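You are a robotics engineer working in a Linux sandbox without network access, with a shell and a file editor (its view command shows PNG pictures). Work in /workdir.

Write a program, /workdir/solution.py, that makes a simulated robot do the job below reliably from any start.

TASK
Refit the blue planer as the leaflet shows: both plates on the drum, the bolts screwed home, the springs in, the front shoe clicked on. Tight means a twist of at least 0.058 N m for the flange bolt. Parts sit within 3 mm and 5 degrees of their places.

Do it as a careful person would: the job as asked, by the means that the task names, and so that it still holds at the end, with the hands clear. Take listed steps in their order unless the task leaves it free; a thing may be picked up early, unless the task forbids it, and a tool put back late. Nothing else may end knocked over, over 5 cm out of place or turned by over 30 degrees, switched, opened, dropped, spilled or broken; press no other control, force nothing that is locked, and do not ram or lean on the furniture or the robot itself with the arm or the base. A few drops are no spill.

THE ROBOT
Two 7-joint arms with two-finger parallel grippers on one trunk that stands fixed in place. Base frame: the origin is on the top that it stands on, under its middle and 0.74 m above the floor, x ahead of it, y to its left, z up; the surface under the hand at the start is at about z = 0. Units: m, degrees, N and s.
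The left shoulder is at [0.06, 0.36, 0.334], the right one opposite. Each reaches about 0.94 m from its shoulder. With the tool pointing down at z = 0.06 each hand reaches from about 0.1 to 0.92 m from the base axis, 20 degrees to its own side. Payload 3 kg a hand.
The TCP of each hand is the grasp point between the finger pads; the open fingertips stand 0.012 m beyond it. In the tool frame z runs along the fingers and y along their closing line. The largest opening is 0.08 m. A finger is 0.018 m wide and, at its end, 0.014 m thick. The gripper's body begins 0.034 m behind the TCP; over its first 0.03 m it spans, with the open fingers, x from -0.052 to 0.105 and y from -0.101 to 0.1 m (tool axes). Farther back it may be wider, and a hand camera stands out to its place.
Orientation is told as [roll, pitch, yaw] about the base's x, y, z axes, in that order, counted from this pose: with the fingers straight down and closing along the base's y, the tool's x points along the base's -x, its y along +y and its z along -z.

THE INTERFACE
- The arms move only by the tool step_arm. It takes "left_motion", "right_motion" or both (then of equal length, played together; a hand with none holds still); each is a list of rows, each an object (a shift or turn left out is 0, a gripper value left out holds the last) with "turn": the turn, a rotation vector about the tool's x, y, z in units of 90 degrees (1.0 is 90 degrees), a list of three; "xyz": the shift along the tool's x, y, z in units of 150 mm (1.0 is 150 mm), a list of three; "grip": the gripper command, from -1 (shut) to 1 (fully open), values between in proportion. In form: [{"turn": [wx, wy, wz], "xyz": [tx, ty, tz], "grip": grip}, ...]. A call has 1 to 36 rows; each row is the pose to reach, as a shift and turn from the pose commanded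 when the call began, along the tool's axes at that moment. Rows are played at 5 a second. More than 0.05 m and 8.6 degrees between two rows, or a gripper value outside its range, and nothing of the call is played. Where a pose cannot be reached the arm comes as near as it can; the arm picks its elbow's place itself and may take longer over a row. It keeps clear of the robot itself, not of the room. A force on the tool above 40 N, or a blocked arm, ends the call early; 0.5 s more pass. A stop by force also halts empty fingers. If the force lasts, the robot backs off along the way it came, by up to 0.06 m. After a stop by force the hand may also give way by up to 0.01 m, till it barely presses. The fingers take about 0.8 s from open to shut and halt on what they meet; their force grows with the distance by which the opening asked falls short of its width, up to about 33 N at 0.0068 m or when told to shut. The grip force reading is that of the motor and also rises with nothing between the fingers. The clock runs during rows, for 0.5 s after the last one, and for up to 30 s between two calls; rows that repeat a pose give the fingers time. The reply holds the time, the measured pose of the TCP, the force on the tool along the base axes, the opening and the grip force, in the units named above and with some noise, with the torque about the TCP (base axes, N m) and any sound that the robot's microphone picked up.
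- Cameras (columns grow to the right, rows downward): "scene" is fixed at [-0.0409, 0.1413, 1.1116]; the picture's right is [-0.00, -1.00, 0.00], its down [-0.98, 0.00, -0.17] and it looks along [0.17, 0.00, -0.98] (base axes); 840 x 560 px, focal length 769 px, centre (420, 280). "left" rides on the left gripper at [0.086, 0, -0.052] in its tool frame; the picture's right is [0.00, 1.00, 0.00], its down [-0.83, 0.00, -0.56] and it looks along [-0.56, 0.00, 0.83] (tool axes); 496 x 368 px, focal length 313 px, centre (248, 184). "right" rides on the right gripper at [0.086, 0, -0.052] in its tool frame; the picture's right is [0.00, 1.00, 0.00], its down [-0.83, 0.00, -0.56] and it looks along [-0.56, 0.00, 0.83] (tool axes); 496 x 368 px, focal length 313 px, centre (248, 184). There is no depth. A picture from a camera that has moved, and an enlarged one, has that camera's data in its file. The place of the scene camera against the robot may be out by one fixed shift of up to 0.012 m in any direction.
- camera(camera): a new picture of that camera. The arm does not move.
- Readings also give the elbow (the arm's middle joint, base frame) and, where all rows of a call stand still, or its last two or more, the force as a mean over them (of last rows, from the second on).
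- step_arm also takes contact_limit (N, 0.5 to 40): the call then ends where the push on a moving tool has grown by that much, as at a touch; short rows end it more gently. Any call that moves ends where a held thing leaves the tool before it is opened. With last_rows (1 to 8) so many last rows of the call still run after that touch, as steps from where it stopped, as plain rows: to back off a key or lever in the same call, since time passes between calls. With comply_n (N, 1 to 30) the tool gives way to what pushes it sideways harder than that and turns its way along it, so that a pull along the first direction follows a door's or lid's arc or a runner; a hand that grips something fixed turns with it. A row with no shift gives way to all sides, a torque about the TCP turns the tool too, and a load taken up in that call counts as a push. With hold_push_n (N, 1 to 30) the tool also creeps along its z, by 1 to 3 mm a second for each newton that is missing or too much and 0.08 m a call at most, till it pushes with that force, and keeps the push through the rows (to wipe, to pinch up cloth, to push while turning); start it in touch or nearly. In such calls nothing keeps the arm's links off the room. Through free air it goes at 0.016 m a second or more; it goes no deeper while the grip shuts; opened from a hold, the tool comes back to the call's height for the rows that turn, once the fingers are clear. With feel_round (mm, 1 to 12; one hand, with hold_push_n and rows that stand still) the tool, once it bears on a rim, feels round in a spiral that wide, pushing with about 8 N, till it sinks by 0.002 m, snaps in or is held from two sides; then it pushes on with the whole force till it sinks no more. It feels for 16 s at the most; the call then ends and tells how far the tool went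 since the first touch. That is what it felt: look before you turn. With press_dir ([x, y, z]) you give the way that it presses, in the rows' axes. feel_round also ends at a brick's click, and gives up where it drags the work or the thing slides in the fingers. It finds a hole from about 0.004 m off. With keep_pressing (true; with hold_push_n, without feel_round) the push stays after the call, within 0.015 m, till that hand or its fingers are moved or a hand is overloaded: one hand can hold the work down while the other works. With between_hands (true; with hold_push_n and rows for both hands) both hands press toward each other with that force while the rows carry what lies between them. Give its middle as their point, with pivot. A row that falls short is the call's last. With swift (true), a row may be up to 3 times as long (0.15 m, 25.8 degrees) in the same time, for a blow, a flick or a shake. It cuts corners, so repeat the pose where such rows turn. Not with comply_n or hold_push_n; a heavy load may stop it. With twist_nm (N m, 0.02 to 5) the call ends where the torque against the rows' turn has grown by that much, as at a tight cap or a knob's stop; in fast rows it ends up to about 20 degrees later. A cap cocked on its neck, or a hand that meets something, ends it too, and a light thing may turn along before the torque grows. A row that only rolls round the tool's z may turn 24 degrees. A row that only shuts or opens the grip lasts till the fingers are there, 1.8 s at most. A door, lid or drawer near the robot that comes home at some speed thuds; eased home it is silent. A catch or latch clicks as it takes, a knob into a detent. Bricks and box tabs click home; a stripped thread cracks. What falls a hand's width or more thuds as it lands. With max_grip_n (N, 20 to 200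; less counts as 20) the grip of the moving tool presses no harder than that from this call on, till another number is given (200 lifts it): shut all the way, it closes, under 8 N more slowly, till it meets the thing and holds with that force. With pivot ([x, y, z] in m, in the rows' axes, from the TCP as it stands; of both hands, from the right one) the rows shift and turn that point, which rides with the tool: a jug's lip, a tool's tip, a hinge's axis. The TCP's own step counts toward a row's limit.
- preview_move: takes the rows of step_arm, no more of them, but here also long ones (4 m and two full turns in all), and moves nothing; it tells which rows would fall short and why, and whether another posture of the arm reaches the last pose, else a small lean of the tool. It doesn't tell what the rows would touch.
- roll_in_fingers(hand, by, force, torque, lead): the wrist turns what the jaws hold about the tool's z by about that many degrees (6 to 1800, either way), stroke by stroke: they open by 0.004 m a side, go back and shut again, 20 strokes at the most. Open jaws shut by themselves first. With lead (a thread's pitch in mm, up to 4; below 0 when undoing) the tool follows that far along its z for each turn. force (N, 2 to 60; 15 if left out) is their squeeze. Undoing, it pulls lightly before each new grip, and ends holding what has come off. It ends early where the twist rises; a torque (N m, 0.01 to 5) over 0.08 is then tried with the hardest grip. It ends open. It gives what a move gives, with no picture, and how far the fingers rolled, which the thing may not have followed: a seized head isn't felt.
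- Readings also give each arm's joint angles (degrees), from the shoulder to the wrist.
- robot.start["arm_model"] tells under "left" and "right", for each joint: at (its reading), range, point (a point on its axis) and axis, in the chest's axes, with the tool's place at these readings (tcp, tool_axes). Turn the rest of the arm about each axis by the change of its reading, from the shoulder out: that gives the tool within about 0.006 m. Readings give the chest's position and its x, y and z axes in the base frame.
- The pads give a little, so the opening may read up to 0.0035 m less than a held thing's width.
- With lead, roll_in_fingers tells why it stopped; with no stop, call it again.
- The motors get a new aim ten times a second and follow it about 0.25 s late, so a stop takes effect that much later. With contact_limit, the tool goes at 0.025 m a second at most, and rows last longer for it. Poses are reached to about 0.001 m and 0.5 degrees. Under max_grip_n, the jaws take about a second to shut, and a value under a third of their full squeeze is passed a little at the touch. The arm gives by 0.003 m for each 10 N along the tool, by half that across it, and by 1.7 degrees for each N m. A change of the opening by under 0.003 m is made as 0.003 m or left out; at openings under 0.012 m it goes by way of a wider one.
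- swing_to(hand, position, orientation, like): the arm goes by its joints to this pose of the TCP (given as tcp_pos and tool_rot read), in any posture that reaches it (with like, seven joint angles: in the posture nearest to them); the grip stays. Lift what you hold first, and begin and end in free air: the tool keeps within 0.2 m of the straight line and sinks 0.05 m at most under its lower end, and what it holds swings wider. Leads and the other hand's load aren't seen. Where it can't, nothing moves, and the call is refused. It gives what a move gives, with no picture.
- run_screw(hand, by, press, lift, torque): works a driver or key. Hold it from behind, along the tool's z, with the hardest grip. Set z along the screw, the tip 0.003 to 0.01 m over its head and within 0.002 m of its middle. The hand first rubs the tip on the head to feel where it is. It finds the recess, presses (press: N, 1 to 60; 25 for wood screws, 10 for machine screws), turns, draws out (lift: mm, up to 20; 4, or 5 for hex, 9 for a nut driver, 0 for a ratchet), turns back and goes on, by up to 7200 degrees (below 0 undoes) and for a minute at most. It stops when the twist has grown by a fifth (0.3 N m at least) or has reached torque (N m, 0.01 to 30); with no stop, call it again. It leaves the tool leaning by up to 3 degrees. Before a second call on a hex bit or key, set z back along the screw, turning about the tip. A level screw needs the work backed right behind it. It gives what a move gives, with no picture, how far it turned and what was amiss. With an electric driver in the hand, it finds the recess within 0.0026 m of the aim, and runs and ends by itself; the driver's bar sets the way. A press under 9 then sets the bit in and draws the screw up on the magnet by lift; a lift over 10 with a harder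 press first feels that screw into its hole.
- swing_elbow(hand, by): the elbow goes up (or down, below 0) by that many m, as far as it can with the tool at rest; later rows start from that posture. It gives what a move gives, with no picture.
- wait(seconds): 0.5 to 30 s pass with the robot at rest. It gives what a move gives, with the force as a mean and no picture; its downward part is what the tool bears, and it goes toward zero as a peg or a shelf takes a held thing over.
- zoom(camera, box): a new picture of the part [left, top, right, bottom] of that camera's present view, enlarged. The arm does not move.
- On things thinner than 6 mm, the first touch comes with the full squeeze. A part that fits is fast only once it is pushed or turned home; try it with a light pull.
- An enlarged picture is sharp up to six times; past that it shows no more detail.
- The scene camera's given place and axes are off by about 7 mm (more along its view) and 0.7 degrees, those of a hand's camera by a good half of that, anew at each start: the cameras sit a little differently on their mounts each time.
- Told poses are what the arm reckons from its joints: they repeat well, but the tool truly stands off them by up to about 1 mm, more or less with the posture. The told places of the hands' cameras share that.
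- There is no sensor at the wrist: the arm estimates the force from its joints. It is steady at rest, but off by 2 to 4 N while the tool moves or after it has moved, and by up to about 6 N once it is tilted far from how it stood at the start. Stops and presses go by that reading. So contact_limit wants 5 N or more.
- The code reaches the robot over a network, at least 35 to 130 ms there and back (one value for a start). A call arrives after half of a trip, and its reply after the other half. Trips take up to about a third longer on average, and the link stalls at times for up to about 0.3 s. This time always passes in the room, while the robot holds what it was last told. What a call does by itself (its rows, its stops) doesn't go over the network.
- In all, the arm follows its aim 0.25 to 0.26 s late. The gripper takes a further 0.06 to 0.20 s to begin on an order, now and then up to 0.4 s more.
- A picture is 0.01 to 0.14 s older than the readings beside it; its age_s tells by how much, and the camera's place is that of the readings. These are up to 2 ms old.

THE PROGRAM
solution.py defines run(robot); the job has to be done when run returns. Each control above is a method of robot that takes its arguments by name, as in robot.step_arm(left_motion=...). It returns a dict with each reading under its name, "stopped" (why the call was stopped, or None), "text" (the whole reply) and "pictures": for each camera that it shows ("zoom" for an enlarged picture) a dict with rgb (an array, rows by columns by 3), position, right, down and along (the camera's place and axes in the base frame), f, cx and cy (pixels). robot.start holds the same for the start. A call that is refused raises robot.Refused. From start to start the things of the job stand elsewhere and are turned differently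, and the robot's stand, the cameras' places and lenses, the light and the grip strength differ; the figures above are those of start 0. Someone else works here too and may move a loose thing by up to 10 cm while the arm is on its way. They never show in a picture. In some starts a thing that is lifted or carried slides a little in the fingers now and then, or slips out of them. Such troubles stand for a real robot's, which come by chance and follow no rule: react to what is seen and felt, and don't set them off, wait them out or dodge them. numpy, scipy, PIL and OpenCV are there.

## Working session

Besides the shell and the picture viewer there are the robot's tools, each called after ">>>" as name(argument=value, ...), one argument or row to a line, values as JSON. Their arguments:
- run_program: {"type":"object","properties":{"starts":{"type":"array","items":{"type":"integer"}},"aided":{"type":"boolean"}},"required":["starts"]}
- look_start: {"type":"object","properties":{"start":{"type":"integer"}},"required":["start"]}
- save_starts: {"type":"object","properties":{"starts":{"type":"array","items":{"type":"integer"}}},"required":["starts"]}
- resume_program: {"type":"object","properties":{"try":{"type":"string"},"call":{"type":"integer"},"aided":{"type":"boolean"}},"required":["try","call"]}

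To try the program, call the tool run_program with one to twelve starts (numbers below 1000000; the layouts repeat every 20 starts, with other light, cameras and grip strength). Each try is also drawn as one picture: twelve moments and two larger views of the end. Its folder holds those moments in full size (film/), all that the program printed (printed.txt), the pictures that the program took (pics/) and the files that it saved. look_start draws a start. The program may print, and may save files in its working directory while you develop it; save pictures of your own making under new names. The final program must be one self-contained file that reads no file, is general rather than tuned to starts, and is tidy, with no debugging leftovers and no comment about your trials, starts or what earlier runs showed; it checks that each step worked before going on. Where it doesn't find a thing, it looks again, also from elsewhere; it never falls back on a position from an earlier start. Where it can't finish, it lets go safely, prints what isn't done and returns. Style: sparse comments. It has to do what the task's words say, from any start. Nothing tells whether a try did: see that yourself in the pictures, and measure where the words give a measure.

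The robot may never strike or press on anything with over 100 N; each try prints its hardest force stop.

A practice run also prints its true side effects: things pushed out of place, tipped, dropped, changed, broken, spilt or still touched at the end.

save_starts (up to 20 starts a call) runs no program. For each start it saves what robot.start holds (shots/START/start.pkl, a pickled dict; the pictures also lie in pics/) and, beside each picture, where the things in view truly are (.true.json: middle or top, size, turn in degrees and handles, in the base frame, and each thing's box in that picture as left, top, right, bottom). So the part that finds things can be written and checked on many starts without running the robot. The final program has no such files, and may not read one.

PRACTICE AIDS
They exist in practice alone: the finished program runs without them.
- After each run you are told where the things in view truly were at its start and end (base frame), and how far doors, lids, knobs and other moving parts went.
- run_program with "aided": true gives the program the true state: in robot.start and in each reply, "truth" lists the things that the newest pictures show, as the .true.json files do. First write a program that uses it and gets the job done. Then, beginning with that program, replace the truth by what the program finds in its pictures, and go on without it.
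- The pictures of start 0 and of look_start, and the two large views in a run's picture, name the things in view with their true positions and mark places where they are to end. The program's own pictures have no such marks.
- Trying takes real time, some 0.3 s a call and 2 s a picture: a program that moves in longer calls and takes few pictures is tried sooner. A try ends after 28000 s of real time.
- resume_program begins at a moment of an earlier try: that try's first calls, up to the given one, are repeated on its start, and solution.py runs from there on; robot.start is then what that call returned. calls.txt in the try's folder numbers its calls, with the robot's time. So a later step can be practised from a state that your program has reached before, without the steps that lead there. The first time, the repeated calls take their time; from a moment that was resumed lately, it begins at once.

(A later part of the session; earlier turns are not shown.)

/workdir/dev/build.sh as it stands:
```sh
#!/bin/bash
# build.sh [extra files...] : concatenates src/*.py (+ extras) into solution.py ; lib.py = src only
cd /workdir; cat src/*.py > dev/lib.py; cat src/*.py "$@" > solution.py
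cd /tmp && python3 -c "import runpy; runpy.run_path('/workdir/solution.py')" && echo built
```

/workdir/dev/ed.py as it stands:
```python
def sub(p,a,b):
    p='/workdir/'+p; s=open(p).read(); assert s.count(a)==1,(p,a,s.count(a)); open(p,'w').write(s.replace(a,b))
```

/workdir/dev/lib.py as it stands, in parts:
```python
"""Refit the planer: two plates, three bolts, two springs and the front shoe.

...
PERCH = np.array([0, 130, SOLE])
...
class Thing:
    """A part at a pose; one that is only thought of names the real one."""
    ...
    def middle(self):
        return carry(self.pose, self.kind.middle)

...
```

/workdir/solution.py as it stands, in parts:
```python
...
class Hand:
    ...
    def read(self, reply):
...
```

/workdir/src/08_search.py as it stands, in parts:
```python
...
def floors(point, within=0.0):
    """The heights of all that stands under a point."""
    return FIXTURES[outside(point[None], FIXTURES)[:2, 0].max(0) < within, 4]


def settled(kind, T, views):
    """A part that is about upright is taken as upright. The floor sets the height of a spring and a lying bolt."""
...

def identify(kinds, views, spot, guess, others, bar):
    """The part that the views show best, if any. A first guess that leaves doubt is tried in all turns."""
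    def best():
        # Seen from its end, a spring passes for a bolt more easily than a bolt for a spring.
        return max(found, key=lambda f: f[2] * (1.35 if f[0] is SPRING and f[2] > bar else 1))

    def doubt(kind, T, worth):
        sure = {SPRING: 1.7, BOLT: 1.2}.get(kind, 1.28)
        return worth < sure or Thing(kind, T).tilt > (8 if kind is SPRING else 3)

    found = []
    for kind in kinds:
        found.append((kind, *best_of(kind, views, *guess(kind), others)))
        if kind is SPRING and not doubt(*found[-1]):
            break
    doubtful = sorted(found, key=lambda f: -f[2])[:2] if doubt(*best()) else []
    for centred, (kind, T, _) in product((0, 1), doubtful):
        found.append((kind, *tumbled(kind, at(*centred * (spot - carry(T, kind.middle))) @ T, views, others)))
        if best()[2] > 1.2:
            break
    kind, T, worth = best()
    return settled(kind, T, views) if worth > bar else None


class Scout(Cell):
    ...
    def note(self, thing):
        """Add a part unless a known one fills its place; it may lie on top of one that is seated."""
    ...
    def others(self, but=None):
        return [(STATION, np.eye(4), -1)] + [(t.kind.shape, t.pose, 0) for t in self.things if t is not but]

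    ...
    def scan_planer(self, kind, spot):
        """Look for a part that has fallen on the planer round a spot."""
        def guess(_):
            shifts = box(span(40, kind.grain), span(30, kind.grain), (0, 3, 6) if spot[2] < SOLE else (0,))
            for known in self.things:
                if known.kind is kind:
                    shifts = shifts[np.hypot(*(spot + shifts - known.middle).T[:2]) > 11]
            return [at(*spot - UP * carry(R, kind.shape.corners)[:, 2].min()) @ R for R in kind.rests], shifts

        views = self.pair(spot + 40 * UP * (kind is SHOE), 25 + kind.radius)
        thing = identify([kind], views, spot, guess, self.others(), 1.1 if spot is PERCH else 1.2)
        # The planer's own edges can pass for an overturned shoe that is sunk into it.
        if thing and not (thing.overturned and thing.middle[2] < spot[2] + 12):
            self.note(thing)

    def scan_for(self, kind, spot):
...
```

```bash
cd /workdir; for s in 1 9 10 14; do echo "== $s"; grep -E "PRINT|pick \(|scan_planer|inspect|nudge|examine  -> (set|fr)|(lay|drag|rock|move_out|push)  -> \[|left the|RAISED|limit" runs/064_start$s/trace.txt | grep -vE "test drop|on its seat" | sed -E 's/ +/ /g; s/\[ /[/g; s/ \]/]/g; s/front shoe/shoe/g; s/ plate//g; s/ -> None//; s/err \[[^]]*\] tilt [0-9]+//' | cut -c1-130 | head -44; done
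```

```text
== 1
 75 examine -> setting@[-133.5 240. -130.6] yaw -0 tilt 0  [1.41, 0.85, 0.58] [13s] 
 98 pick (grip setting@[-133.4 239.9 -130.6] yaw -0 tilt 0  tool [-133.5 240. -121.8 0. -0. -0.] w 24 o 31.1) [1s] 
 106 PRINT DROPPED setting [-0.72 0.18 68.88]
 116 inspect [0.41, 0.63, 0.52] [16s] 
 138 scan_planer [0.58, 0.77, 0.68] [24s] 
 166 scan_planer [0.48, 0.82, 0.3] [20s] 
 191 scan_planer [1.38] [4s] 
 211 drag -> [0.2 -63.1 -4.8] [4s] 
 220 scan_planer [1.36] [4s] 
 233 pick (grip setting@[1.1 -59. -3.3] yaw 11 tilt 0  tool [0.5 -59. 8.7 0.5 -5. 11.5] w 24 o 29.6) [0s] 
 237 PRINT DROPPED setting [-10.08 -4.7 65.17]
 246 inspect [0.74, 0.62, 0.48] [11s] 
 263 scan_planer [1.41, 1.41] [9s] 
 281 pick (grip setting@[-10.8 0.2 6.9] yaw -8 tilt 16  tool [-25. -0.6 20.2 12.7 -7.1 -9.7] w 24 o 28.1) [0s] 
 304 inspect -> setting@[-0.1 -0.1 1.2] yaw -0 tilt 0  [1.38] [1s] 
 304 PRINT RESULT setting True
 353 pick (grip clamp@[-133.1 188. -130.] yaw 0 tilt 0  tool [-132.9 188.2 -121.7 -0. 0. 0.] w 27 o 32.6) [0s] 
 359 PRINT DROPPED clamp [-9.38 -3.96 63.03]
 369 inspect -> clamp@[-6.5 1.2 8.3] yaw -2 tilt 7  [1.33, 1.33] [7s] 
 394 nudge (clamp@[-6.5 1.2 8.3] yaw -2 tilt 7 , [0. 0. 5.8 0. 0. 0.]) [0s] 
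 400 inspect -> clamp@[0.6 -0.3 4.8] yaw -0 tilt 0  [1.38] [1s] 
 400 PRINT RESULT clamp True
== 9
 68 examine -> setting@[-132.5 240.2 -130.8] yaw -0 tilt 0  [1.39, 0.94, 0.58] [15s] 
 93 pick (grip setting@[-132.5 239.9 -130.6] yaw -0 tilt 0  tool [-132.5 240.2 -121.9 0. 0. -0.1] w 24 o 31.1) [0s] 
 100 PRINT DROPPED setting [-22.21 28.53 71.09]
 109 inspect [0.41, 0.65, 0.7] [15s] 
 130 scan_planer [1.38] [5s] 
 152 pick (grip setting@[-21.7 27.3 14.7] yaw 3 tilt 0  tool [-36.3 26.9 26.9 15.4 0.4 -176.1] w 24 o 31.1) [1s] 
 156 PRINT DROPPED setting [-19.61 -0.64 60.41]
 172 inspect -> setting@[-9.8 2.9 7.] yaw -3 tilt 7  [1.41, 1.42] [10s] 
 212 pick (grip setting@[-9.7 2.5 6.9] yaw -3 tilt 9  tool [14.6 -1.5 20.8 12.2 9.6 -1.9] w 24 o 28.0) RAISED Trouble the setting 
 212 move_out RAISED Trouble the setting was not gripped []
 212 PRINT Setback: the setting was not gripped.
 220 scan_planer [1.38, 1.38] [8s] 
 248 stop: row 6 (right hand): the held thing left the t at [-46.62 2.66 52.26] F [1.8 -0. -0.9] o 0.0
 248 pick (grip setting@[-12.3 5.9 3.9] yaw 6 tilt 3  tool [-46.5 2.4 20.2 -1.6 30. 5.9] w 24 o 31.1) RAISED Trouble the right arm
 248 move_out RAISED Trouble the right arm was stopped: stopped in row 6 (right hand): the held thing left the tool; the commanded
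 248 PRINT Setback: the right arm was stopped: stopped in row 6 (right hand): the held thing left the tool; the commanded pose is 
 256 inspect -> setting@[-13.3 0.7 6.3] yaw 10 tilt 15  [1.42, 1.42] [5s] 
 270 pick (grip setting@[-13.2 0.7 6.] yaw 10 tilt 14  tool [-26.4 -4.7 19.4 14.7 -5.3 7.8] w 24 o 31.1) [0s] 
 285 inspect -> setting@[0.7 0.7 0.9] yaw -0 tilt 0  [1.37] [1s] 
 285 PRINT RESULT setting True
 319 pick (grip clamp@[-133. 188.3 -129.6] yaw 0 tilt 0  tool [-132.9 188.4 -121. -0. -0. -0.] w 27 o 34.1) [0s] 
 325 PRINT DROPPED clamp [-14.28 -3.44 71.68]
 334 inspect [0.42, 0.54, 0.71] [10s] 
 350 scan_planer [1.3, 1.32] [7s] 
 378 pick (grip clamp@[-17. -2.7 6.6] yaw -9 tilt 6  tool [-0.8 -5. 20.9 58.8 -4.4 161.5] w 27 o 31.1) [1s] 
 398 lay -> [-50. 345. -152.] [2s] 
 440 pick (grip clamp@[-49.6 345.3 -150.2] yaw -180 tilt 0  tool [-49.6 345.8 -139. 0. -0. -0.4] w 27 o 34.1) [0s] 
 451 PRINT DROPPED clamp [-0.94 7.1 66.03]
 466 inspect [0.74, 0.84, 1.11] [16s] 
 487 scan_planer [0.82, 0.89, 1.02] [19s] 
 511 scan_planer [1.35] [4s] 
 525 pick (grip clamp@[-1.6 37.5 15.] yaw -173 tilt 0  tool [-1.5 37.5 25.5 0. 0. 6.7] w 27 o 34.1) [0s] 
 534 PRINT DROPPED clamp [-0.83 20. 60.05]
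 549 inspect [0.68, 1.01, 0.93] [15s] 
 570 scan_planer [0.79, 1.07, 0.87] [25s] 
 600 scan_planer [0.73, 0.76, 0.11] [15s] 
 619 scan_planer [0.59, 0.61, 0.31] [23s] 
 647 scan_planer [0.44, 0.71, 0.03] [19s] 
 694 examine -> shoe@[-132.6 -88.6 -127.6] yaw -0 tilt 0  [0.34, 0.32, 1.33] [13s] 
 721 scan_planer [0.42, 1.09, 0.26] [19s] 
 743 PRINT CAPPED
== 10
 80 examine -> setting@[-132.5 240.2 -130.7] yaw -0 tilt 0  [1.4, 0.86, 0.49] [14s] 
 111 pick (grip setting@[-132.5 240.3 -130.6] yaw -0 tilt 0  tool [-132.5 240.2 -121.8 -0. 0. -0.1] w 24 o 31.1) [1s] 
 119 PRINT DROPPED setting [0.52 6.68 52.53]
 128 inspect [0.43, 0.7, 0.61] [18s] 
 152 scan_planer [0.71, 0.33, 0.48] [25s] 
 182 scan_planer [0.56, 1.04, 0.36] [15s] 
 202 scan_planer [0.44, 0.81, 0.3] [14s] 
 220 scan_planer [0.19, 0.6, 0.03] [12s] 
 254 examine -> shoe@[-132.8 -88.8 -128.3] yaw -0 tilt 0  [0.44, 0.36, 1.47] [8s] 
 301 scan_planer [0.46, 1.15, 0.15] [12s] 
 475 PRINT Setback: no setting was found.
 527 scan_planer [0.62, 0.75, 0.53] [21s] 
 557 scan_planer [0.54, 1.21] [11s] 
 557 PRINT Setback: there is no way to grip the setting.
 604 scan_planer [0.76, 0.88, 0.03] [16s] 
 628 scan_planer [0.71, 0.73, 0.81] [17s] 
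 654 scan_planer [0.62, 0.57, 0.05] [17s] 
 679 scan_planer [0.51, 0.54, 0.25] [24s] 
 712 scan_planer [0.45, 0.87, 0.24] [17s] 
 754 examine -> shoe@[-132.6 -88.5 -127.6] yaw -0 tilt 0  [0.93, 0.8, 1.4] [14s] 
 769 PRINT CAPPED
== 14
 48 examine -> shoe@[-133. -89. -128.] yaw -0 tilt 0  [0.25, 0.2, 1.43] [11s] 
 73 pick (grip shoe@[-132.8 -89.1 -127.9] yaw -0 tilt 0  tool [-133. -89. -105.5 0. -0. -0.] w 58 o 65.0) [0s] 
 78 PRINT DROPPED shoe [-17.93 -55.25 68.18]
 88 inspect -> shoe@[-18.2 -55.1 11.3] yaw 0 tilt 0  [1.38] [1s] 
 100 pick (grip shoe@[-17.9 -55.5 11.3] yaw 0 tilt 0  tool [-18.2 -55.1 33.8 0. -0. 0.2] w 58 o 65.0) [1s] 
 104 PRINT DROPPED shoe [-10.72 -56.1 68.31]
 113 inspect -> shoe@[-11.5 -56.2 11.4] yaw 0 tilt 0  [1.4] [1s] 
 125 pick (grip shoe@[-11.4 -56.1 11.4] yaw 0 tilt 0  tool [-11.5 -56.2 33.9 0. -0. 0.3] w 58 o 65.0) [1s] 
 129 PRINT DROPPED shoe [-21.18 -55.88 72.58]
 138 inspect -> shoe@[-0.9 -56.9 -26.8] yaw -1 tilt 7  [0.47, 1.27] [6s] 
 146 PRINT Setback: there is no way to grip the shoe.
 194 scan_planer [0.94, 1.1, 1.18] [24s] 
 222 scan_planer [0.93, 1.01, 1.09] [12s] 
 344 scan_planer [0.8, 0.98, 0.91] [9s] 
 454 scan_planer [0.31, 0.43, 0.25] [16s] 
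 571 scan_planer [0.8, 1.18, 1.17] [15s] 
 598 examine -> setting@[-132.5 240.3 -130.8] yaw -0 tilt 0  [1.35, 0.88, 0.48] [12s] 
 665 PRINT CAPPED
```

```bash
cd /workdir && PYTHONPATH=dev python3 - <<'EOF'
from ed import sub
sub('src/08_search.py', """        thing = identify([kind], views, spot, guess, self.others(), 1.1 if spot is PERCH else 1.2)
        # The planer's own edges can pass for an overturned shoe that is sunk into it.
        if thing and not (thing.overturned and thing.middle[2] < spot[2] + 12):
            self.note(thing)
""", """        self.note(identify([kind], views, spot, guess, self.others(), 1.1 if spot is PERCH else 1.2))
""")
sub('src/08_search.py', """    return settled(kind, T, views) if worth > bar else None
""", """    return settled(kind, T, views) if worth > bar and not sunk(Thing(kind, T)) else None
""")
sub('src/08_search.py', """def identify(kinds""", """def sunk(thing):
    \"\"\"The planer's own edges can pass for a part, which would then lie inside it.\"\"\"
    floor = floors(thing.middle, -4).max()
    return floor > -50 and thing.middle[2] < floor + (12 if thing.overturned else -4.5)


def identify(kinds""")
EOF
dev/build.sh && cat src/01_math.py | head -60 && sed -n 1,200p src/03_vision.py
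```

```text
built
"""Refit the planer: two plates, three bolts, two springs and the front shoe.

Lengths are in mm, angles in degrees, poses are 4x4 matrices. The planer's frame has its origin
at the drum's middle hole, x along the row of holes and y toward the rear sole.
"""
import math
from contextlib import suppress
from functools import lru_cache
from itertools import accumulate, islice, product

import cv2
import numpy as np
from scipy.optimize import least_squares
from scipy.spatial import ConvexHull
from scipy.spatial.transform import Rotation

UP = np.array([0.0, 0.0, 1.0])


class Trouble(Exception):
    """A step did not work."""


class NoWay(Trouble):
    """The arm cannot get to a pose."""


# ---------------------------------------------------------------- poses

def twist(v):
    T = np.eye(4)
    T[:3, :3] = cv2.Rodrigues(np.radians(np.asarray(v[3:6], float)))[0]
    T[:3, 3] = v[:3]
    return T


def untwist(T):
    return np.r_[T[:3, 3], Rotation.from_matrix(T[:3, :3]).as_rotvec(degrees=True)]


def at(x=0.0, y=0.0, z=0.0):
    return twist([x, y, z, 0, 0, 0])


def rx(a):
    return twist([0, 0, 0, a, 0, 0])


def ry(a):
    return twist([0, 0, 0, 0, a, 0])


def rz(a):
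    return twist([0, 0, 0, 0, 0, a])


def pose(axes, metres):
    T = at(*np.array(metres) * 1000)
    T[:3, :3] = Rotation.from_matrix(np.array(axes).T).as_matrix()
    return T
# ---------------------------------------------------------------- model fitting

class View:
    """A hand camera's picture, with the camera's told pose and the opening at that moment."""

    def __init__(self, picture, hand, told, opening):
        self.rgb, self.hand, self.told, self.opening = picture['rgb'], hand, told, opening
        self.f = float(picture['f'])
        self.centre = np.array([picture['cx'], picture['cy']], float) - 0.5
        self.size = np.array(self.rgb.shape[1::-1])
        self.tone = np.log(self.rgb.astype(np.float32) + 20)

    @property
    def tool(self):
        return self.told @ inv(self.hand.told_mount)

    @property
    def camera(self):
        return self.tool @ self.hand.mount

    def project(self, points):
        return self.centre + self.f * points[..., :2] / points[..., 2:].clip(1)

    def pixels(self, points):
        return self.project(carry(inv(self.camera), points))

    def inside(self, uv, margin=3):
        return ((uv > margin) & (uv < self.size - 1 - margin)).all(-1)

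    def on_level(self, uv, z):
        ray = self.camera[:3, :3] @ np.r_[(uv - self.centre) / self.f, 1]
        return self.camera[:3, 3] + ray * (z - self.camera[2, 3]) / ray[2]

    @lru_cache(12)
    def tensor(self, blur):
        soft = cv2.GaussianBlur(self.tone, (0, 0), blur)
        gx, gy = (cv2.Sobel(soft, cv2.CV_32F, i, 1 - i, scale=blur / 4) for i in (1, 0))
        return np.dstack([(gx * gx).sum(2), (gx * gy).sum(2), (gy * gy).sum(2)])

    @lru_cache(20)
    def field(self, blur):
        """Edge directions as doubled angles, of length near 1 on a clear edge."""
        J = self.tensor(blur)
        F = (J[..., 0] - J[..., 2]) + 2j * J[..., 1]
        F = F / (np.abs(F) + 0.08 ** 2)
        F[[0, -1]] = F[:, [0, -1]] = 0
        return F.astype(np.complex64)

    @lru_cache(6)
    def ridges(self, blur):
        return Ridges(self, blur)

    def suited(self, shape, point):
        """The view in which this shape shows best when it is at that point."""
        if not shape.wire:
            return self
        blur = round(0.45 * shape.wire * self.f / carry(inv(self.camera), point)[2] * 2) / 2
        return self.ridges(max(blur, 0.8))

    def sample(self, image, uv):
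        u, v = np.moveaxis((uv + 0.5).clip(0, self.size - 1).astype(int), -1, 0)
        return image[v, u]

    def agreement(self, shape, T, shifts, blockers, grain, most=120):
        """How well the outline lies on edges, to within grain mm, for each shift of T in the camera's frame."""
        seen, _, normal, depth = self.edges(shape, T, blockers, framed=False)
        if len(seen) < 6:
            return np.zeros(len(shifts))
        pick = np.linspace(0, len(seen) - 1, min(most, len(seen))).astype(int)
        blur = 0.9 * 1.5 ** max(0, round(math.log(0.5 * grain * self.f / np.median(depth) / 0.9, 1.5)))
        uv = self.project((carry(T, shape.points[seen[pick]]) + shifts[:, None]).astype(np.float32))
        wanted = (normal[pick, 0] - 1j * normal[pick, 1]) ** 2
        return (self.sample(self.field(blur), uv) @ wanted).real / len(pick)

    def slide(self, shape, T, blockers, reach):
        """The shift across the line of sight, of up to reach mm, that best lays the outline on edges."""
        steps = np.linspace(-reach, reach, 25)
        shifts = box(steps, steps, (0,))
        return shifts[self.agreement(shape, T, shifts, blockers, reach / 12, 240).argmax()]

    def fingers(self, grow=0.6):
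        T = inv(self.hand.mount)
        return [(FINGERS[s], T @ at(y=s * self.opening / 2), grow) for s in (-1, 1)]

    def strength(self, uv, normal, offsets, blur):
        """How strongly the picture changes across, and not along, each edge at these offsets."""
        grid = (uv[:, None] + offsets[None, :, None] * normal[:, None]).astype(np.float32)
        J = cv2.remap(self.tensor(blur), grid[..., 0], grid[..., 1], cv2.INTER_LINEAR)
        c, s = normal[:, :1], normal[:, 1:]
        across = c * c * J[..., 0] + 2 * c * s * J[..., 1] + s * s * J[..., 2]
        return np.sqrt((across - 2.5 * (J[..., 0] + J[..., 2] - across)).clip(0))

    def edges(self, shape, T, blockers, framed=True):
        seen = shape.outline(T, blockers)
        points = carry(T, shape.points[seen])
        uv = self.project(points)
        along = self.project(points + 0.1 * shape.tangents[seen] @ T[:3, :3].T) - uv
        keep = (self.inside(uv) | (not framed)) & (points[:, 2] > 20)
        keep &= np.linalg.norm(along, axis=1) > 0.025 * self.f / points[:, 2].clip(1)
        return seen[keep], uv[keep], unit(along[keep])[:, ::-1] * [1, -1], points[keep, 2]

    def match(self, shape, T, blockers, within):
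        """For each visible model point the likeliest edge within so many mm."""
        seen, uv, normal, depth = self.edges(shape, T, blockers)
        if len(seen) < 6:
            return None
        reach = max(2.0, within * self.f / np.median(depth))
        step = max(0.5, reach / 24)
        offsets = np.arange(-math.ceil(reach / step) - 1, math.ceil(reach / step) + 2) * step
        g = self.strength(uv, normal, offsets, 0.9 if reach < 12 else 1.6)
        mid = g[:, 1:-1]
        worth = mid ** 2 / (mid ** 2 + 0.08 ** 2) * (mid >= g[:, :-2]) * (mid > g[:, 2:])
        best = (worth * np.exp(-1.2 * (offsets[1:-1] / reach) ** 2)).argmax(1)
        row = np.arange(len(best))
        a, b, c = g[row, best], g[row, best + 1], g[row, best + 2]
        shift = offsets[best + 1] + step * (0.5 * (a - c) / np.minimum(a - 2 * b + c, -1e-9)).clip(-1, 1)
        return shape.points[seen], uv + shift[:, None] * normal, normal, worth[row, best], reach

    def support(self, shape, T, blockers=(), slack=1.2, strict=0.0):
        """The share of the visible outline that lies on an edge; strict weighs in the direction where it is least."""
        seen, uv, normal, _ = self.edges(shape, T, blockers)
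        if len(seen) < 6:
            return 0.0
        g = self.strength(uv, normal, np.linspace(-slack, slack, 5), 0.9).max(1)
        on = g ** 2 / (g ** 2 + 0.08 ** 2)
        least = np.linalg.eigvals(np.linalg.pinv(normal) @ (normal * on[:, None])).real.min()
        return float((strict * least + (1 - strict) * on.mean()) * min(1, len(seen) / (0.4 * len(shape.outline(T)))))


class Ridges(View):
    """The same picture, with thin bright lines in the place of edges."""

    def __init__(self, view, blur):
        vars(self).update(vars(view))
        soft = cv2.GaussianBlur(view.tone.mean(2), (0, 0), blur)
        xx, xy, yy = (-cv2.Sobel(soft, cv2.CV_32F, i, 2 - i, scale=blur ** 2 / 4) for i in (2, 1, 0))
        spread = np.hypot(xx - yy, 2 * xy) + 1e-9
        power = (xx + yy + spread).clip(0) ** 2 / spread / 12
        self.lines = np.dstack([spread + xx - yy, 2 * xy, spread - xx + yy]) * power[..., None]

    @lru_cache(8)
    def tensor(self, blur):
        return cv2.GaussianBlur(self.lines, (0, 0), blur)


def refine(terms, sigma, stages, x=None):
    """Fit parameters to edges. A term is (view, shape, parameters -> pose in the camera, blockers)."""
    sigma = np.asarray(sigma, float)
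    x = np.zeros(len(sigma)) if x is None else np.array(x, float)
    for within in stages:
        found = [(view, place, view.match(shape, place(x), blockers, within))
                 for view, shape, place, blockers in terms]
        found = [f for f in found if f[2] is not None]

        def misses(x):
            return [((view.project(carry(place(x), m[0])) - m[1]) * m[2]).sum(1) for view, place, m in found]

        for _ in range(3 if found else 0):
            now = misses(x)
            weight = np.concatenate([m[3] / (1 + (r / max(0.6, m[4] / 5)) ** 2) / max(1.0, m[4] / 4) ** 2
                                     * min(1.0, 120 / len(r)) for r, (_, _, m) in zip(now, found)])
            now = np.concatenate(now)
            J = np.array([np.concatenate(misses(x + d)) - now for d in np.eye(len(x)) * 1e-3]).T * 1e3
            x -= np.linalg.solve(J.T @ (J * weight[:, None]) + np.diag(sigma ** -2.0),
                                 J.T @ (weight * now) + x / sigma ** 2)
    return x


def blockers_in(view, others):
    return view.fingers() + [(shape, inv(view.camera) @ T, grow) for shape, T, grow in others]


def fit(shape, T, views, sigma, stages, others=(), slide=0.0, strict=0.0):
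    """The pose near T whose edges agree best with the views, and how well they do; the first view counts most."""
    terms, x, middle = [], np.zeros(4 + 2 * len(views)), carry(T, shape.corners.mean(0))
    for k, view in enumerate(views):
        view, seen = view.suited(shape, middle), inv(view.camera) @ T
        blockers = blockers_in(view, others)
        shift = view.slide(shape, seen, blockers, slide) if slide else np.zeros(3)
        if k:
            x[4 + 2 * k:6 + 2 * k] = shift[:2] - view.camera[:3, :2].T @ T[:3, :3] @ x[:3]
        else:
            x[:3] = seen[:3, :3].T @ shift

        def place(x, k=k, seen=seen):
            return at(*x[4 + 2 * k:6 + 2 * k] if k else ()) @ seen @ twist(x)
        terms.append((view, shape, place, blockers))
    x = refine(terms, list(sigma) + [0.15] * (2 * len(views) - 2), stages, x)
    return T @ twist(x), float(np.mean([v.support(shape, place(x), b, strict=strict) for v, _, place, b in terms]))


def polish(kind, T, views, others):
    """A part's pose from a guess that is good to about its grain, and the fit as a share of a passable one."""
    g, strict = kind.grain, 0 if kind is SPRING else 0.5 if Thing(kind, T).lying else 1
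    T, _ = fit(kind.shape, T, views, [g, g, g, 2, 2, 3], (0.7 * g, 0.4 * g, 0.25 * g), others, g)
    T, worth = fit(kind.shape, T, views, [g, g, g, 2, 2, 3], (0.25 * g, 0.15 * g), others, 0.7 * g, strict)
    return T, worth / kind.least


def best_of(kind, views, poses, shifts, others):
```

```bash
cd /workdir && dev/build.sh && wc -l solution.py && awk 'length > 120' src/* | head && python3 -c "import ast;ast.parse(open('solution.py').read())" && grep -n "open(\|truth\|pickle" solution.py | head; cp -r src dev/src_v10
```

```text
built
1971 solution.py
```

>>> run_program(
  starts=[80,81,82,84,87,88,89,98],
)

```text
start 80: the program ran to its end; ended at 2009 s after 908 calls; force stops 0; side effects: none; picture: runs/065_start80/film.png
truly, at the start (base frame, m): setting plate middle [0.144, 0.2, 0.021], turned -90.0 degrees; drum clamp plate middle [0.144, 0.148, 0.022], turned -90.0 degrees; shoe spring middle [0.147, -0.101, 0.014], turned -87.0 degrees; shoe spring middle [0.163, -0.071, 0.014], turned -90.0 degrees; flange bolt middle [0.091, 0.134, 0.007], turned -62.0 degrees; flange bolt middle [0.161, 0.105, 0.022], turned -90.0 degrees; flange bolt middle [0.146, 0.081, 0.022], turned -90.0 degrees; front shoe middle [0.14, -0.2, 0.014], turned -84.0 degrees; planer leaflet middle [0.477, 0.329, 0.133], turned -83.0 degrees; door key middle [0.233, 0.666, 0.044], turned -90.0 degrees; door knob middle [0.233, 0.715, 0.045], turned -90.0 degrees
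truly, at the end (base frame, m): setting plate middle [0.277, -0.04, 0.153], turned -90.0 degrees; drum clamp plate middle [0.277, -0.04, 0.156], turned -90.0 degrees; shoe spring middle [0.299, -0.096, 0.147], turned 154.0 degrees; shoe spring middle [0.255, -0.096, 0.147], turned -103.0 degrees; flange bolt middle [0.277, -0.04, 0.155], turned 164.0 degrees; flange bolt middle [0.304, -0.04, 0.155], turned -75.0 degrees; flange bolt middle [0.25, -0.04, 0.155], turned -72.0 degrees; front shoe middle [0.277, -0.096, 0.149], turned -90.0 degrees; pivot nut middle [0.277, -0.42, 0.049], turned -90.0 degrees
The spring is not on its seat.

start 81: the program ran to its end; ended at 1577 s after 615 calls; force stops 0; side effects: none; picture: runs/065_start81/film.png
truly, at the start (base frame, m): setting plate middle [0.244, 0.2, 0.021], turned -90.0 degrees; drum clamp plate middle [0.244, 0.148, 0.022], turned -90.0 degrees; shoe spring middle [0.225, -0.071, 0.014], turned -90.0 degrees; shoe spring middle [0.263, -0.071, 0.014], turned -90.0 degrees; flange bolt middle [0.231, 0.105, 0.022], turned -90.0 degrees; flange bolt middle [0.261, 0.105, 0.022], turned -90.0 degrees; flange bolt middle [0.246, 0.081, 0.022], turned -90.0 degrees; front shoe middle [0.244, -0.129, 0.025], turned -90.0 degrees; planer leaflet middle [0.564, 0.235, 0.133], turned -76.0 degrees
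truly, at the end (base frame, m): setting plate middle [0.377, -0.04, 0.153], turned -90.0 degrees; drum clamp plate middle [0.377, -0.04, 0.156], turned -90.0 degrees; shoe spring middle [0.355, -0.096, 0.147], turned -48.0 degrees; shoe spring middle [0.399, -0.097, 0.147], turned -68.0 degrees; flange bolt middle [0.35, -0.04, 0.155], turned -72.0 degrees; flange bolt middle [0.404, -0.04, 0.155], turned -77.0 degrees; flange bolt middle [0.377, -0.04, 0.155], turned -77.0 degrees; front shoe middle [0.377, -0.096, 0.149], turned -90.0 degrees; pivot nut middle [0.377, -0.42, 0.049], turned -90.0 degrees
Setback: the right arm was stopped: stopped in row 4 (right hand): the held thing left the tool; the commanded pose is now the measured one.

start 82: the program ran to its end; ended at 1428 s after 578 calls; force stops 0; side effects: none; picture: runs/065_start82/film.png
truly, at the start (base frame, m): setting plate middle [0.194, 0.25, 0.021], turned -90.0 degrees; drum clamp plate middle [0.194, 0.198, 0.022], turned -90.0 degrees; shoe spring middle [0.175, -0.021, 0.014], turned -90.0 degrees; shoe spring middle [0.213, -0.021, 0.014], turned -90.0 degrees; flange bolt middle [0.181, 0.155, 0.022], turned -90.0 degrees; flange bolt middle [0.211, 0.155, 0.022], turned -90.0 degrees; flange bolt middle [0.201, 0.115, 0.019], turned 66.0 degrees; front shoe middle [0.194, -0.079, 0.025], turned -90.0 degrees; planer leaflet middle [0.541, 0.347, 0.133], turned -93.0 degrees
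truly, at the end (base frame, m): setting plate middle [0.327, 0.01, 0.153], turned -91.0 degrees; drum clamp plate middle [0.327, 0.01, 0.156], turned -91.0 degrees; shoe spring middle [0.305, -0.046, 0.147], turned -47.0 degrees; shoe spring middle [0.349, -0.046, 0.147], turned -67.0 degrees; flange bolt middle [0.3, 0.01, 0.155], turned -73.0 degrees; flange bolt middle [0.354, 0.01, 0.155], turned -77.0 degrees; flange bolt middle [0.327, 0.01, 0.155], turned 102.0 degrees; front shoe middle [0.327, -0.046, 0.149], turned -90.0 degrees; pivot nut middle [0.327, -0.37, 0.049], turned -90.0 degrees

start 84: the program ran to its end; ended at 1543 s after 631 calls; force stops 0; side effects: none; picture: runs/065_start84/film.png
truly, at the start (base frame, m): setting plate middle [0.194, 0.25, 0.021], turned -90.0 degrees; drum clamp plate middle [0.194, 0.198, 0.022], turned -90.0 degrees; shoe spring middle [0.175, -0.021, 0.014], turned -90.0 degrees; shoe spring middle [0.213, -0.021, 0.014], turned -90.0 degrees; flange bolt middle [0.181, 0.155, 0.022], turned -90.0 degrees; flange bolt middle [0.211, 0.155, 0.022], turned -90.0 degrees; flange bolt middle [0.216, 0.119, 0.022], turned 29.0 degrees; front shoe middle [0.194, -0.079, 0.025], turned -90.0 degrees; planer leaflet middle [0.546, 0.333, 0.133], turned -80.0 degrees
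truly, at the end (base frame, m): setting plate middle [0.327, 0.01, 0.153], turned -90.0 degrees; drum clamp plate middle [0.327, 0.01, 0.156], turned -90.0 degrees; shoe spring middle [0.305, -0.046, 0.147], turned 112.0 degrees; shoe spring middle [0.349, -0.046, 0.147], turned -63.0 degrees; flange bolt middle [0.354, 0.01, 0.155], turned -74.0 degrees; flange bolt middle [0.3, 0.01, 0.155], turned -76.0 degrees; flange bolt middle [0.327, 0.01, 0.155], turned 42.0 degrees; front shoe middle [0.327, -0.046, 0.149], turned -90.0 degrees; pivot nut middle [0.327, -0.37, 0.049], turned -90.0 degrees
The spring is not on its seat.

start 87: the program ran to its end; ended at 1627 s after 628 calls; force stops 0; side effects: none; picture: runs/065_start87/film.png
truly, at the start (base frame, m): setting plate middle [0.244, 0.2, 0.021], turned -90.0 degrees; drum clamp plate middle [0.244, 0.148, 0.022], turned -90.0 degrees; shoe spring middle [0.25, -0.1, 0.014], turned -91.0 degrees; shoe spring middle [0.263, -0.071, 0.014], turned -90.0 degrees; flange bolt middle [0.231, 0.105, 0.022], turned -90.0 degrees; flange bolt middle [0.261, 0.105, 0.022], turned -90.0 degrees; flange bolt middle [0.239, 0.07, 0.022], turned -34.0 degrees; front shoe middle [0.239, -0.203, 0.014], turned -87.0 degrees; planer leaflet middle [0.547, 0.333, 0.133], turned -77.0 degrees
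truly, at the end (base frame, m): setting plate middle [0.377, -0.04, 0.153], turned -90.0 degrees; drum clamp plate middle [0.377, -0.04, 0.156], turned -90.0 degrees; shoe spring middle [0.399, -0.096, 0.147], turned 158.0 degrees; shoe spring middle [0.355, -0.096, 0.147], turned -114.0 degrees; flange bolt middle [0.404, -0.04, 0.155], turned -78.0 degrees; flange bolt middle [0.35, -0.04, 0.155], turned -71.0 degrees; flange bolt middle [0.377, -0.04, 0.155], turned -15.0 degrees; front shoe middle [0.377, -0.096, 0.149], turned -90.0 degrees; pivot nut middle [0.377, -0.42, 0.049], turned -90.0 degrees

start 88: the program ran to its end; ended at 1573 s after 618 calls; force stops 0; side effects: none; picture: runs/065_start88/film.png
truly, at the start (base frame, m): setting plate middle [0.244, 0.25, 0.021], turned -90.0 degrees; drum clamp plate middle [0.244, 0.198, 0.022], turned -90.0 degrees; shoe spring middle [0.225, -0.021, 0.014], turned -90.0 degrees; shoe spring middle [0.262, -0.02, 0.014], turned -86.0 degrees; flange bolt middle [0.231, 0.155, 0.022], turned -90.0 degrees; flange bolt middle [0.261, 0.155, 0.022], turned -90.0 degrees; flange bolt middle [0.246, 0.131, 0.022], turned -90.0 degrees; planer leaflet middle [0.594, 0.38, 0.133], turned -91.0 degrees
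truly, at the end (base frame, m): setting plate middle [0.377, 0.01, 0.153], turned -90.0 degrees; drum clamp plate middle [0.377, 0.01, 0.156], turned -90.0 degrees; shoe spring middle [0.355, -0.046, 0.147], turned -90.0 degrees; shoe spring middle [0.399, -0.046, 0.147], turned -84.0 degrees; flange bolt middle [0.377, 0.01, 0.155], turned -78.0 degrees; flange bolt middle [0.35, 0.01, 0.155], turned -74.0 degrees; flange bolt middle [0.404, 0.01, 0.155], turned -76.0 degrees; front shoe middle [0.377, -0.046, 0.149], turned 90.0 degrees; pivot nut middle [0.377, -0.37, 0.049], turned -90.0 degrees

start 89: the program ran to its end; ended at 1396 s after 541 calls; force stops 0; side effects: none; picture: runs/065_start89/film.png
truly, at the start (base frame, m): setting plate middle [0.244, 0.1, 0.021], turned -90.0 degrees; drum clamp plate middle [0.244, 0.048, 0.022], turned -90.0 degrees; shoe spring middle [0.225, -0.17, 0.014], turned -83.0 degrees; shoe spring middle [0.263, -0.171, 0.014], turned -90.0 degrees; flange bolt middle [0.231, 0.005, 0.022], turned -90.0 degrees; flange bolt middle [0.261, 0.005, 0.022], turned -90.0 degrees; flange bolt middle [0.246, -0.019, 0.022], turned -90.0 degrees; front shoe middle [0.244, -0.229, 0.025], turned -90.0 degrees; planer leaflet middle [0.594, 0.138, 0.133], turned -91.0 degrees; pivot nut middle [0.377, -0.52, 0.049], turned -90.0 degrees; latch leaflet middle [0.621, -0.63, 0.133], turned -90.0 degrees
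truly, at the end (base frame, m): setting plate middle [0.377, -0.14, 0.153], turned -90.0 degrees; drum clamp plate middle [0.377, -0.14, 0.156], turned -90.0 degrees; shoe spring middle [0.355, -0.196, 0.147], turned -122.0 degrees; shoe spring middle [0.399, -0.197, 0.147], turned -69.0 degrees; flange bolt middle [0.377, -0.14, 0.155], turned -79.0 degrees; flange bolt middle [0.35, -0.14, 0.155], turned -73.0 degrees; flange bolt middle [0.404, -0.14, 0.155], turned -77.0 degrees; front shoe middle [0.377, -0.196, 0.149], turned -90.0 degrees; pivot nut middle [0.377, -0.52, 0.049], turned -90.0 degrees

start 98: the program ran to its end; ended at 1740 s after 707 calls; force stops 0; side effects: none; picture: runs/065_start98/film.png
truly, at the start (base frame, m): setting plate middle [0.244, 0.3, 0.021], turned -90.0 degrees; drum clamp plate middle [0.244, 0.248, 0.022], turned -90.0 degrees; shoe spring middle [0.244, -0.002, 0.014], turned -79.0 degrees; flange bolt middle [0.231, 0.205, 0.022], turned -90.0 degrees; flange bolt middle [0.261, 0.205, 0.022], turned -90.0 degrees; flange bolt middle [0.246, 0.181, 0.022], turned -90.0 degrees; front shoe middle [0.232, -0.082, 0.018], turned 96.0 degrees; planer leaflet middle [0.552, 0.445, 0.133], turned -76.0 degrees
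truly, at the end (base frame, m): setting plate middle [0.377, 0.06, 0.153], turned -90.0 degrees; drum clamp plate middle [0.377, 0.06, 0.156], turned -90.0 degrees; shoe spring middle [0.355, 0.004, 0.147], turned -78.0 degrees; shoe spring middle [0.399, 0.004, 0.147], turned 22.0 degrees; flange bolt middle [0.377, 0.06, 0.155], turned -75.0 degrees; flange bolt middle [0.35, 0.06, 0.155], turned -69.0 degrees; flange bolt middle [0.404, 0.06, 0.155], turned -76.0 degrees; front shoe middle [0.377, 0.004, 0.149], turned 90.0 degrees; pivot nut middle [0.377, -0.32, 0.049], turned -90.0 degrees
```

```bash
cd /workdir; grep -n -i "symm\|180" src/11_fit.py src/09_work.py | head -40
```

```text
src/11_fit.py:15:    yaw = (heading(thing.pose[:3, 0]) + kind.symmetry / 2) % kind.symmetry - kind.symmetry / 2
src/11_fit.py:73:        tools = [seat @ rz(yaw) @ leaning(0, 0) for yaw in (0, 180, 90, -90)]
src/09_work.py:44:    **{kind: top_holds(kind, yaws=(0, 180), step=5) for kind in PLATES},
src/09_work.py:45:    BOLT: top_holds(BOLT, [(0, spin) for spin in span(18, 9)], (0,), (0, 1.5)) + side_holds(14, -6.6, 180),
src/09_work.py:47:    SHOE: top_holds(SHOE) + [Hold(at(33 * np.sign(tilt), 0, -8.3) @ rx(180) @ leaning(tilt, 7), SHOE.width, 30)
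src/09_work.py:54:        return turned(np.eye(4), 360, thing.kind.symmetry)
src/09_work.py:55:    ends = [np.eye(4)] + [at(z=-SPRING.height) @ rx(180)] * (thing.kind is SPRING)
src/09_work.py:86:        narrowest = turned_on(min(frames, key=lambda T: np.ptp(points @ T[:3, 1])), 180)
src/09_work.py:118:    return Goals(turned_on(at(z=BOLT_TRAVEL * (kind is BOLT)) @ seat, 15 if kind.round else 180), True)
```

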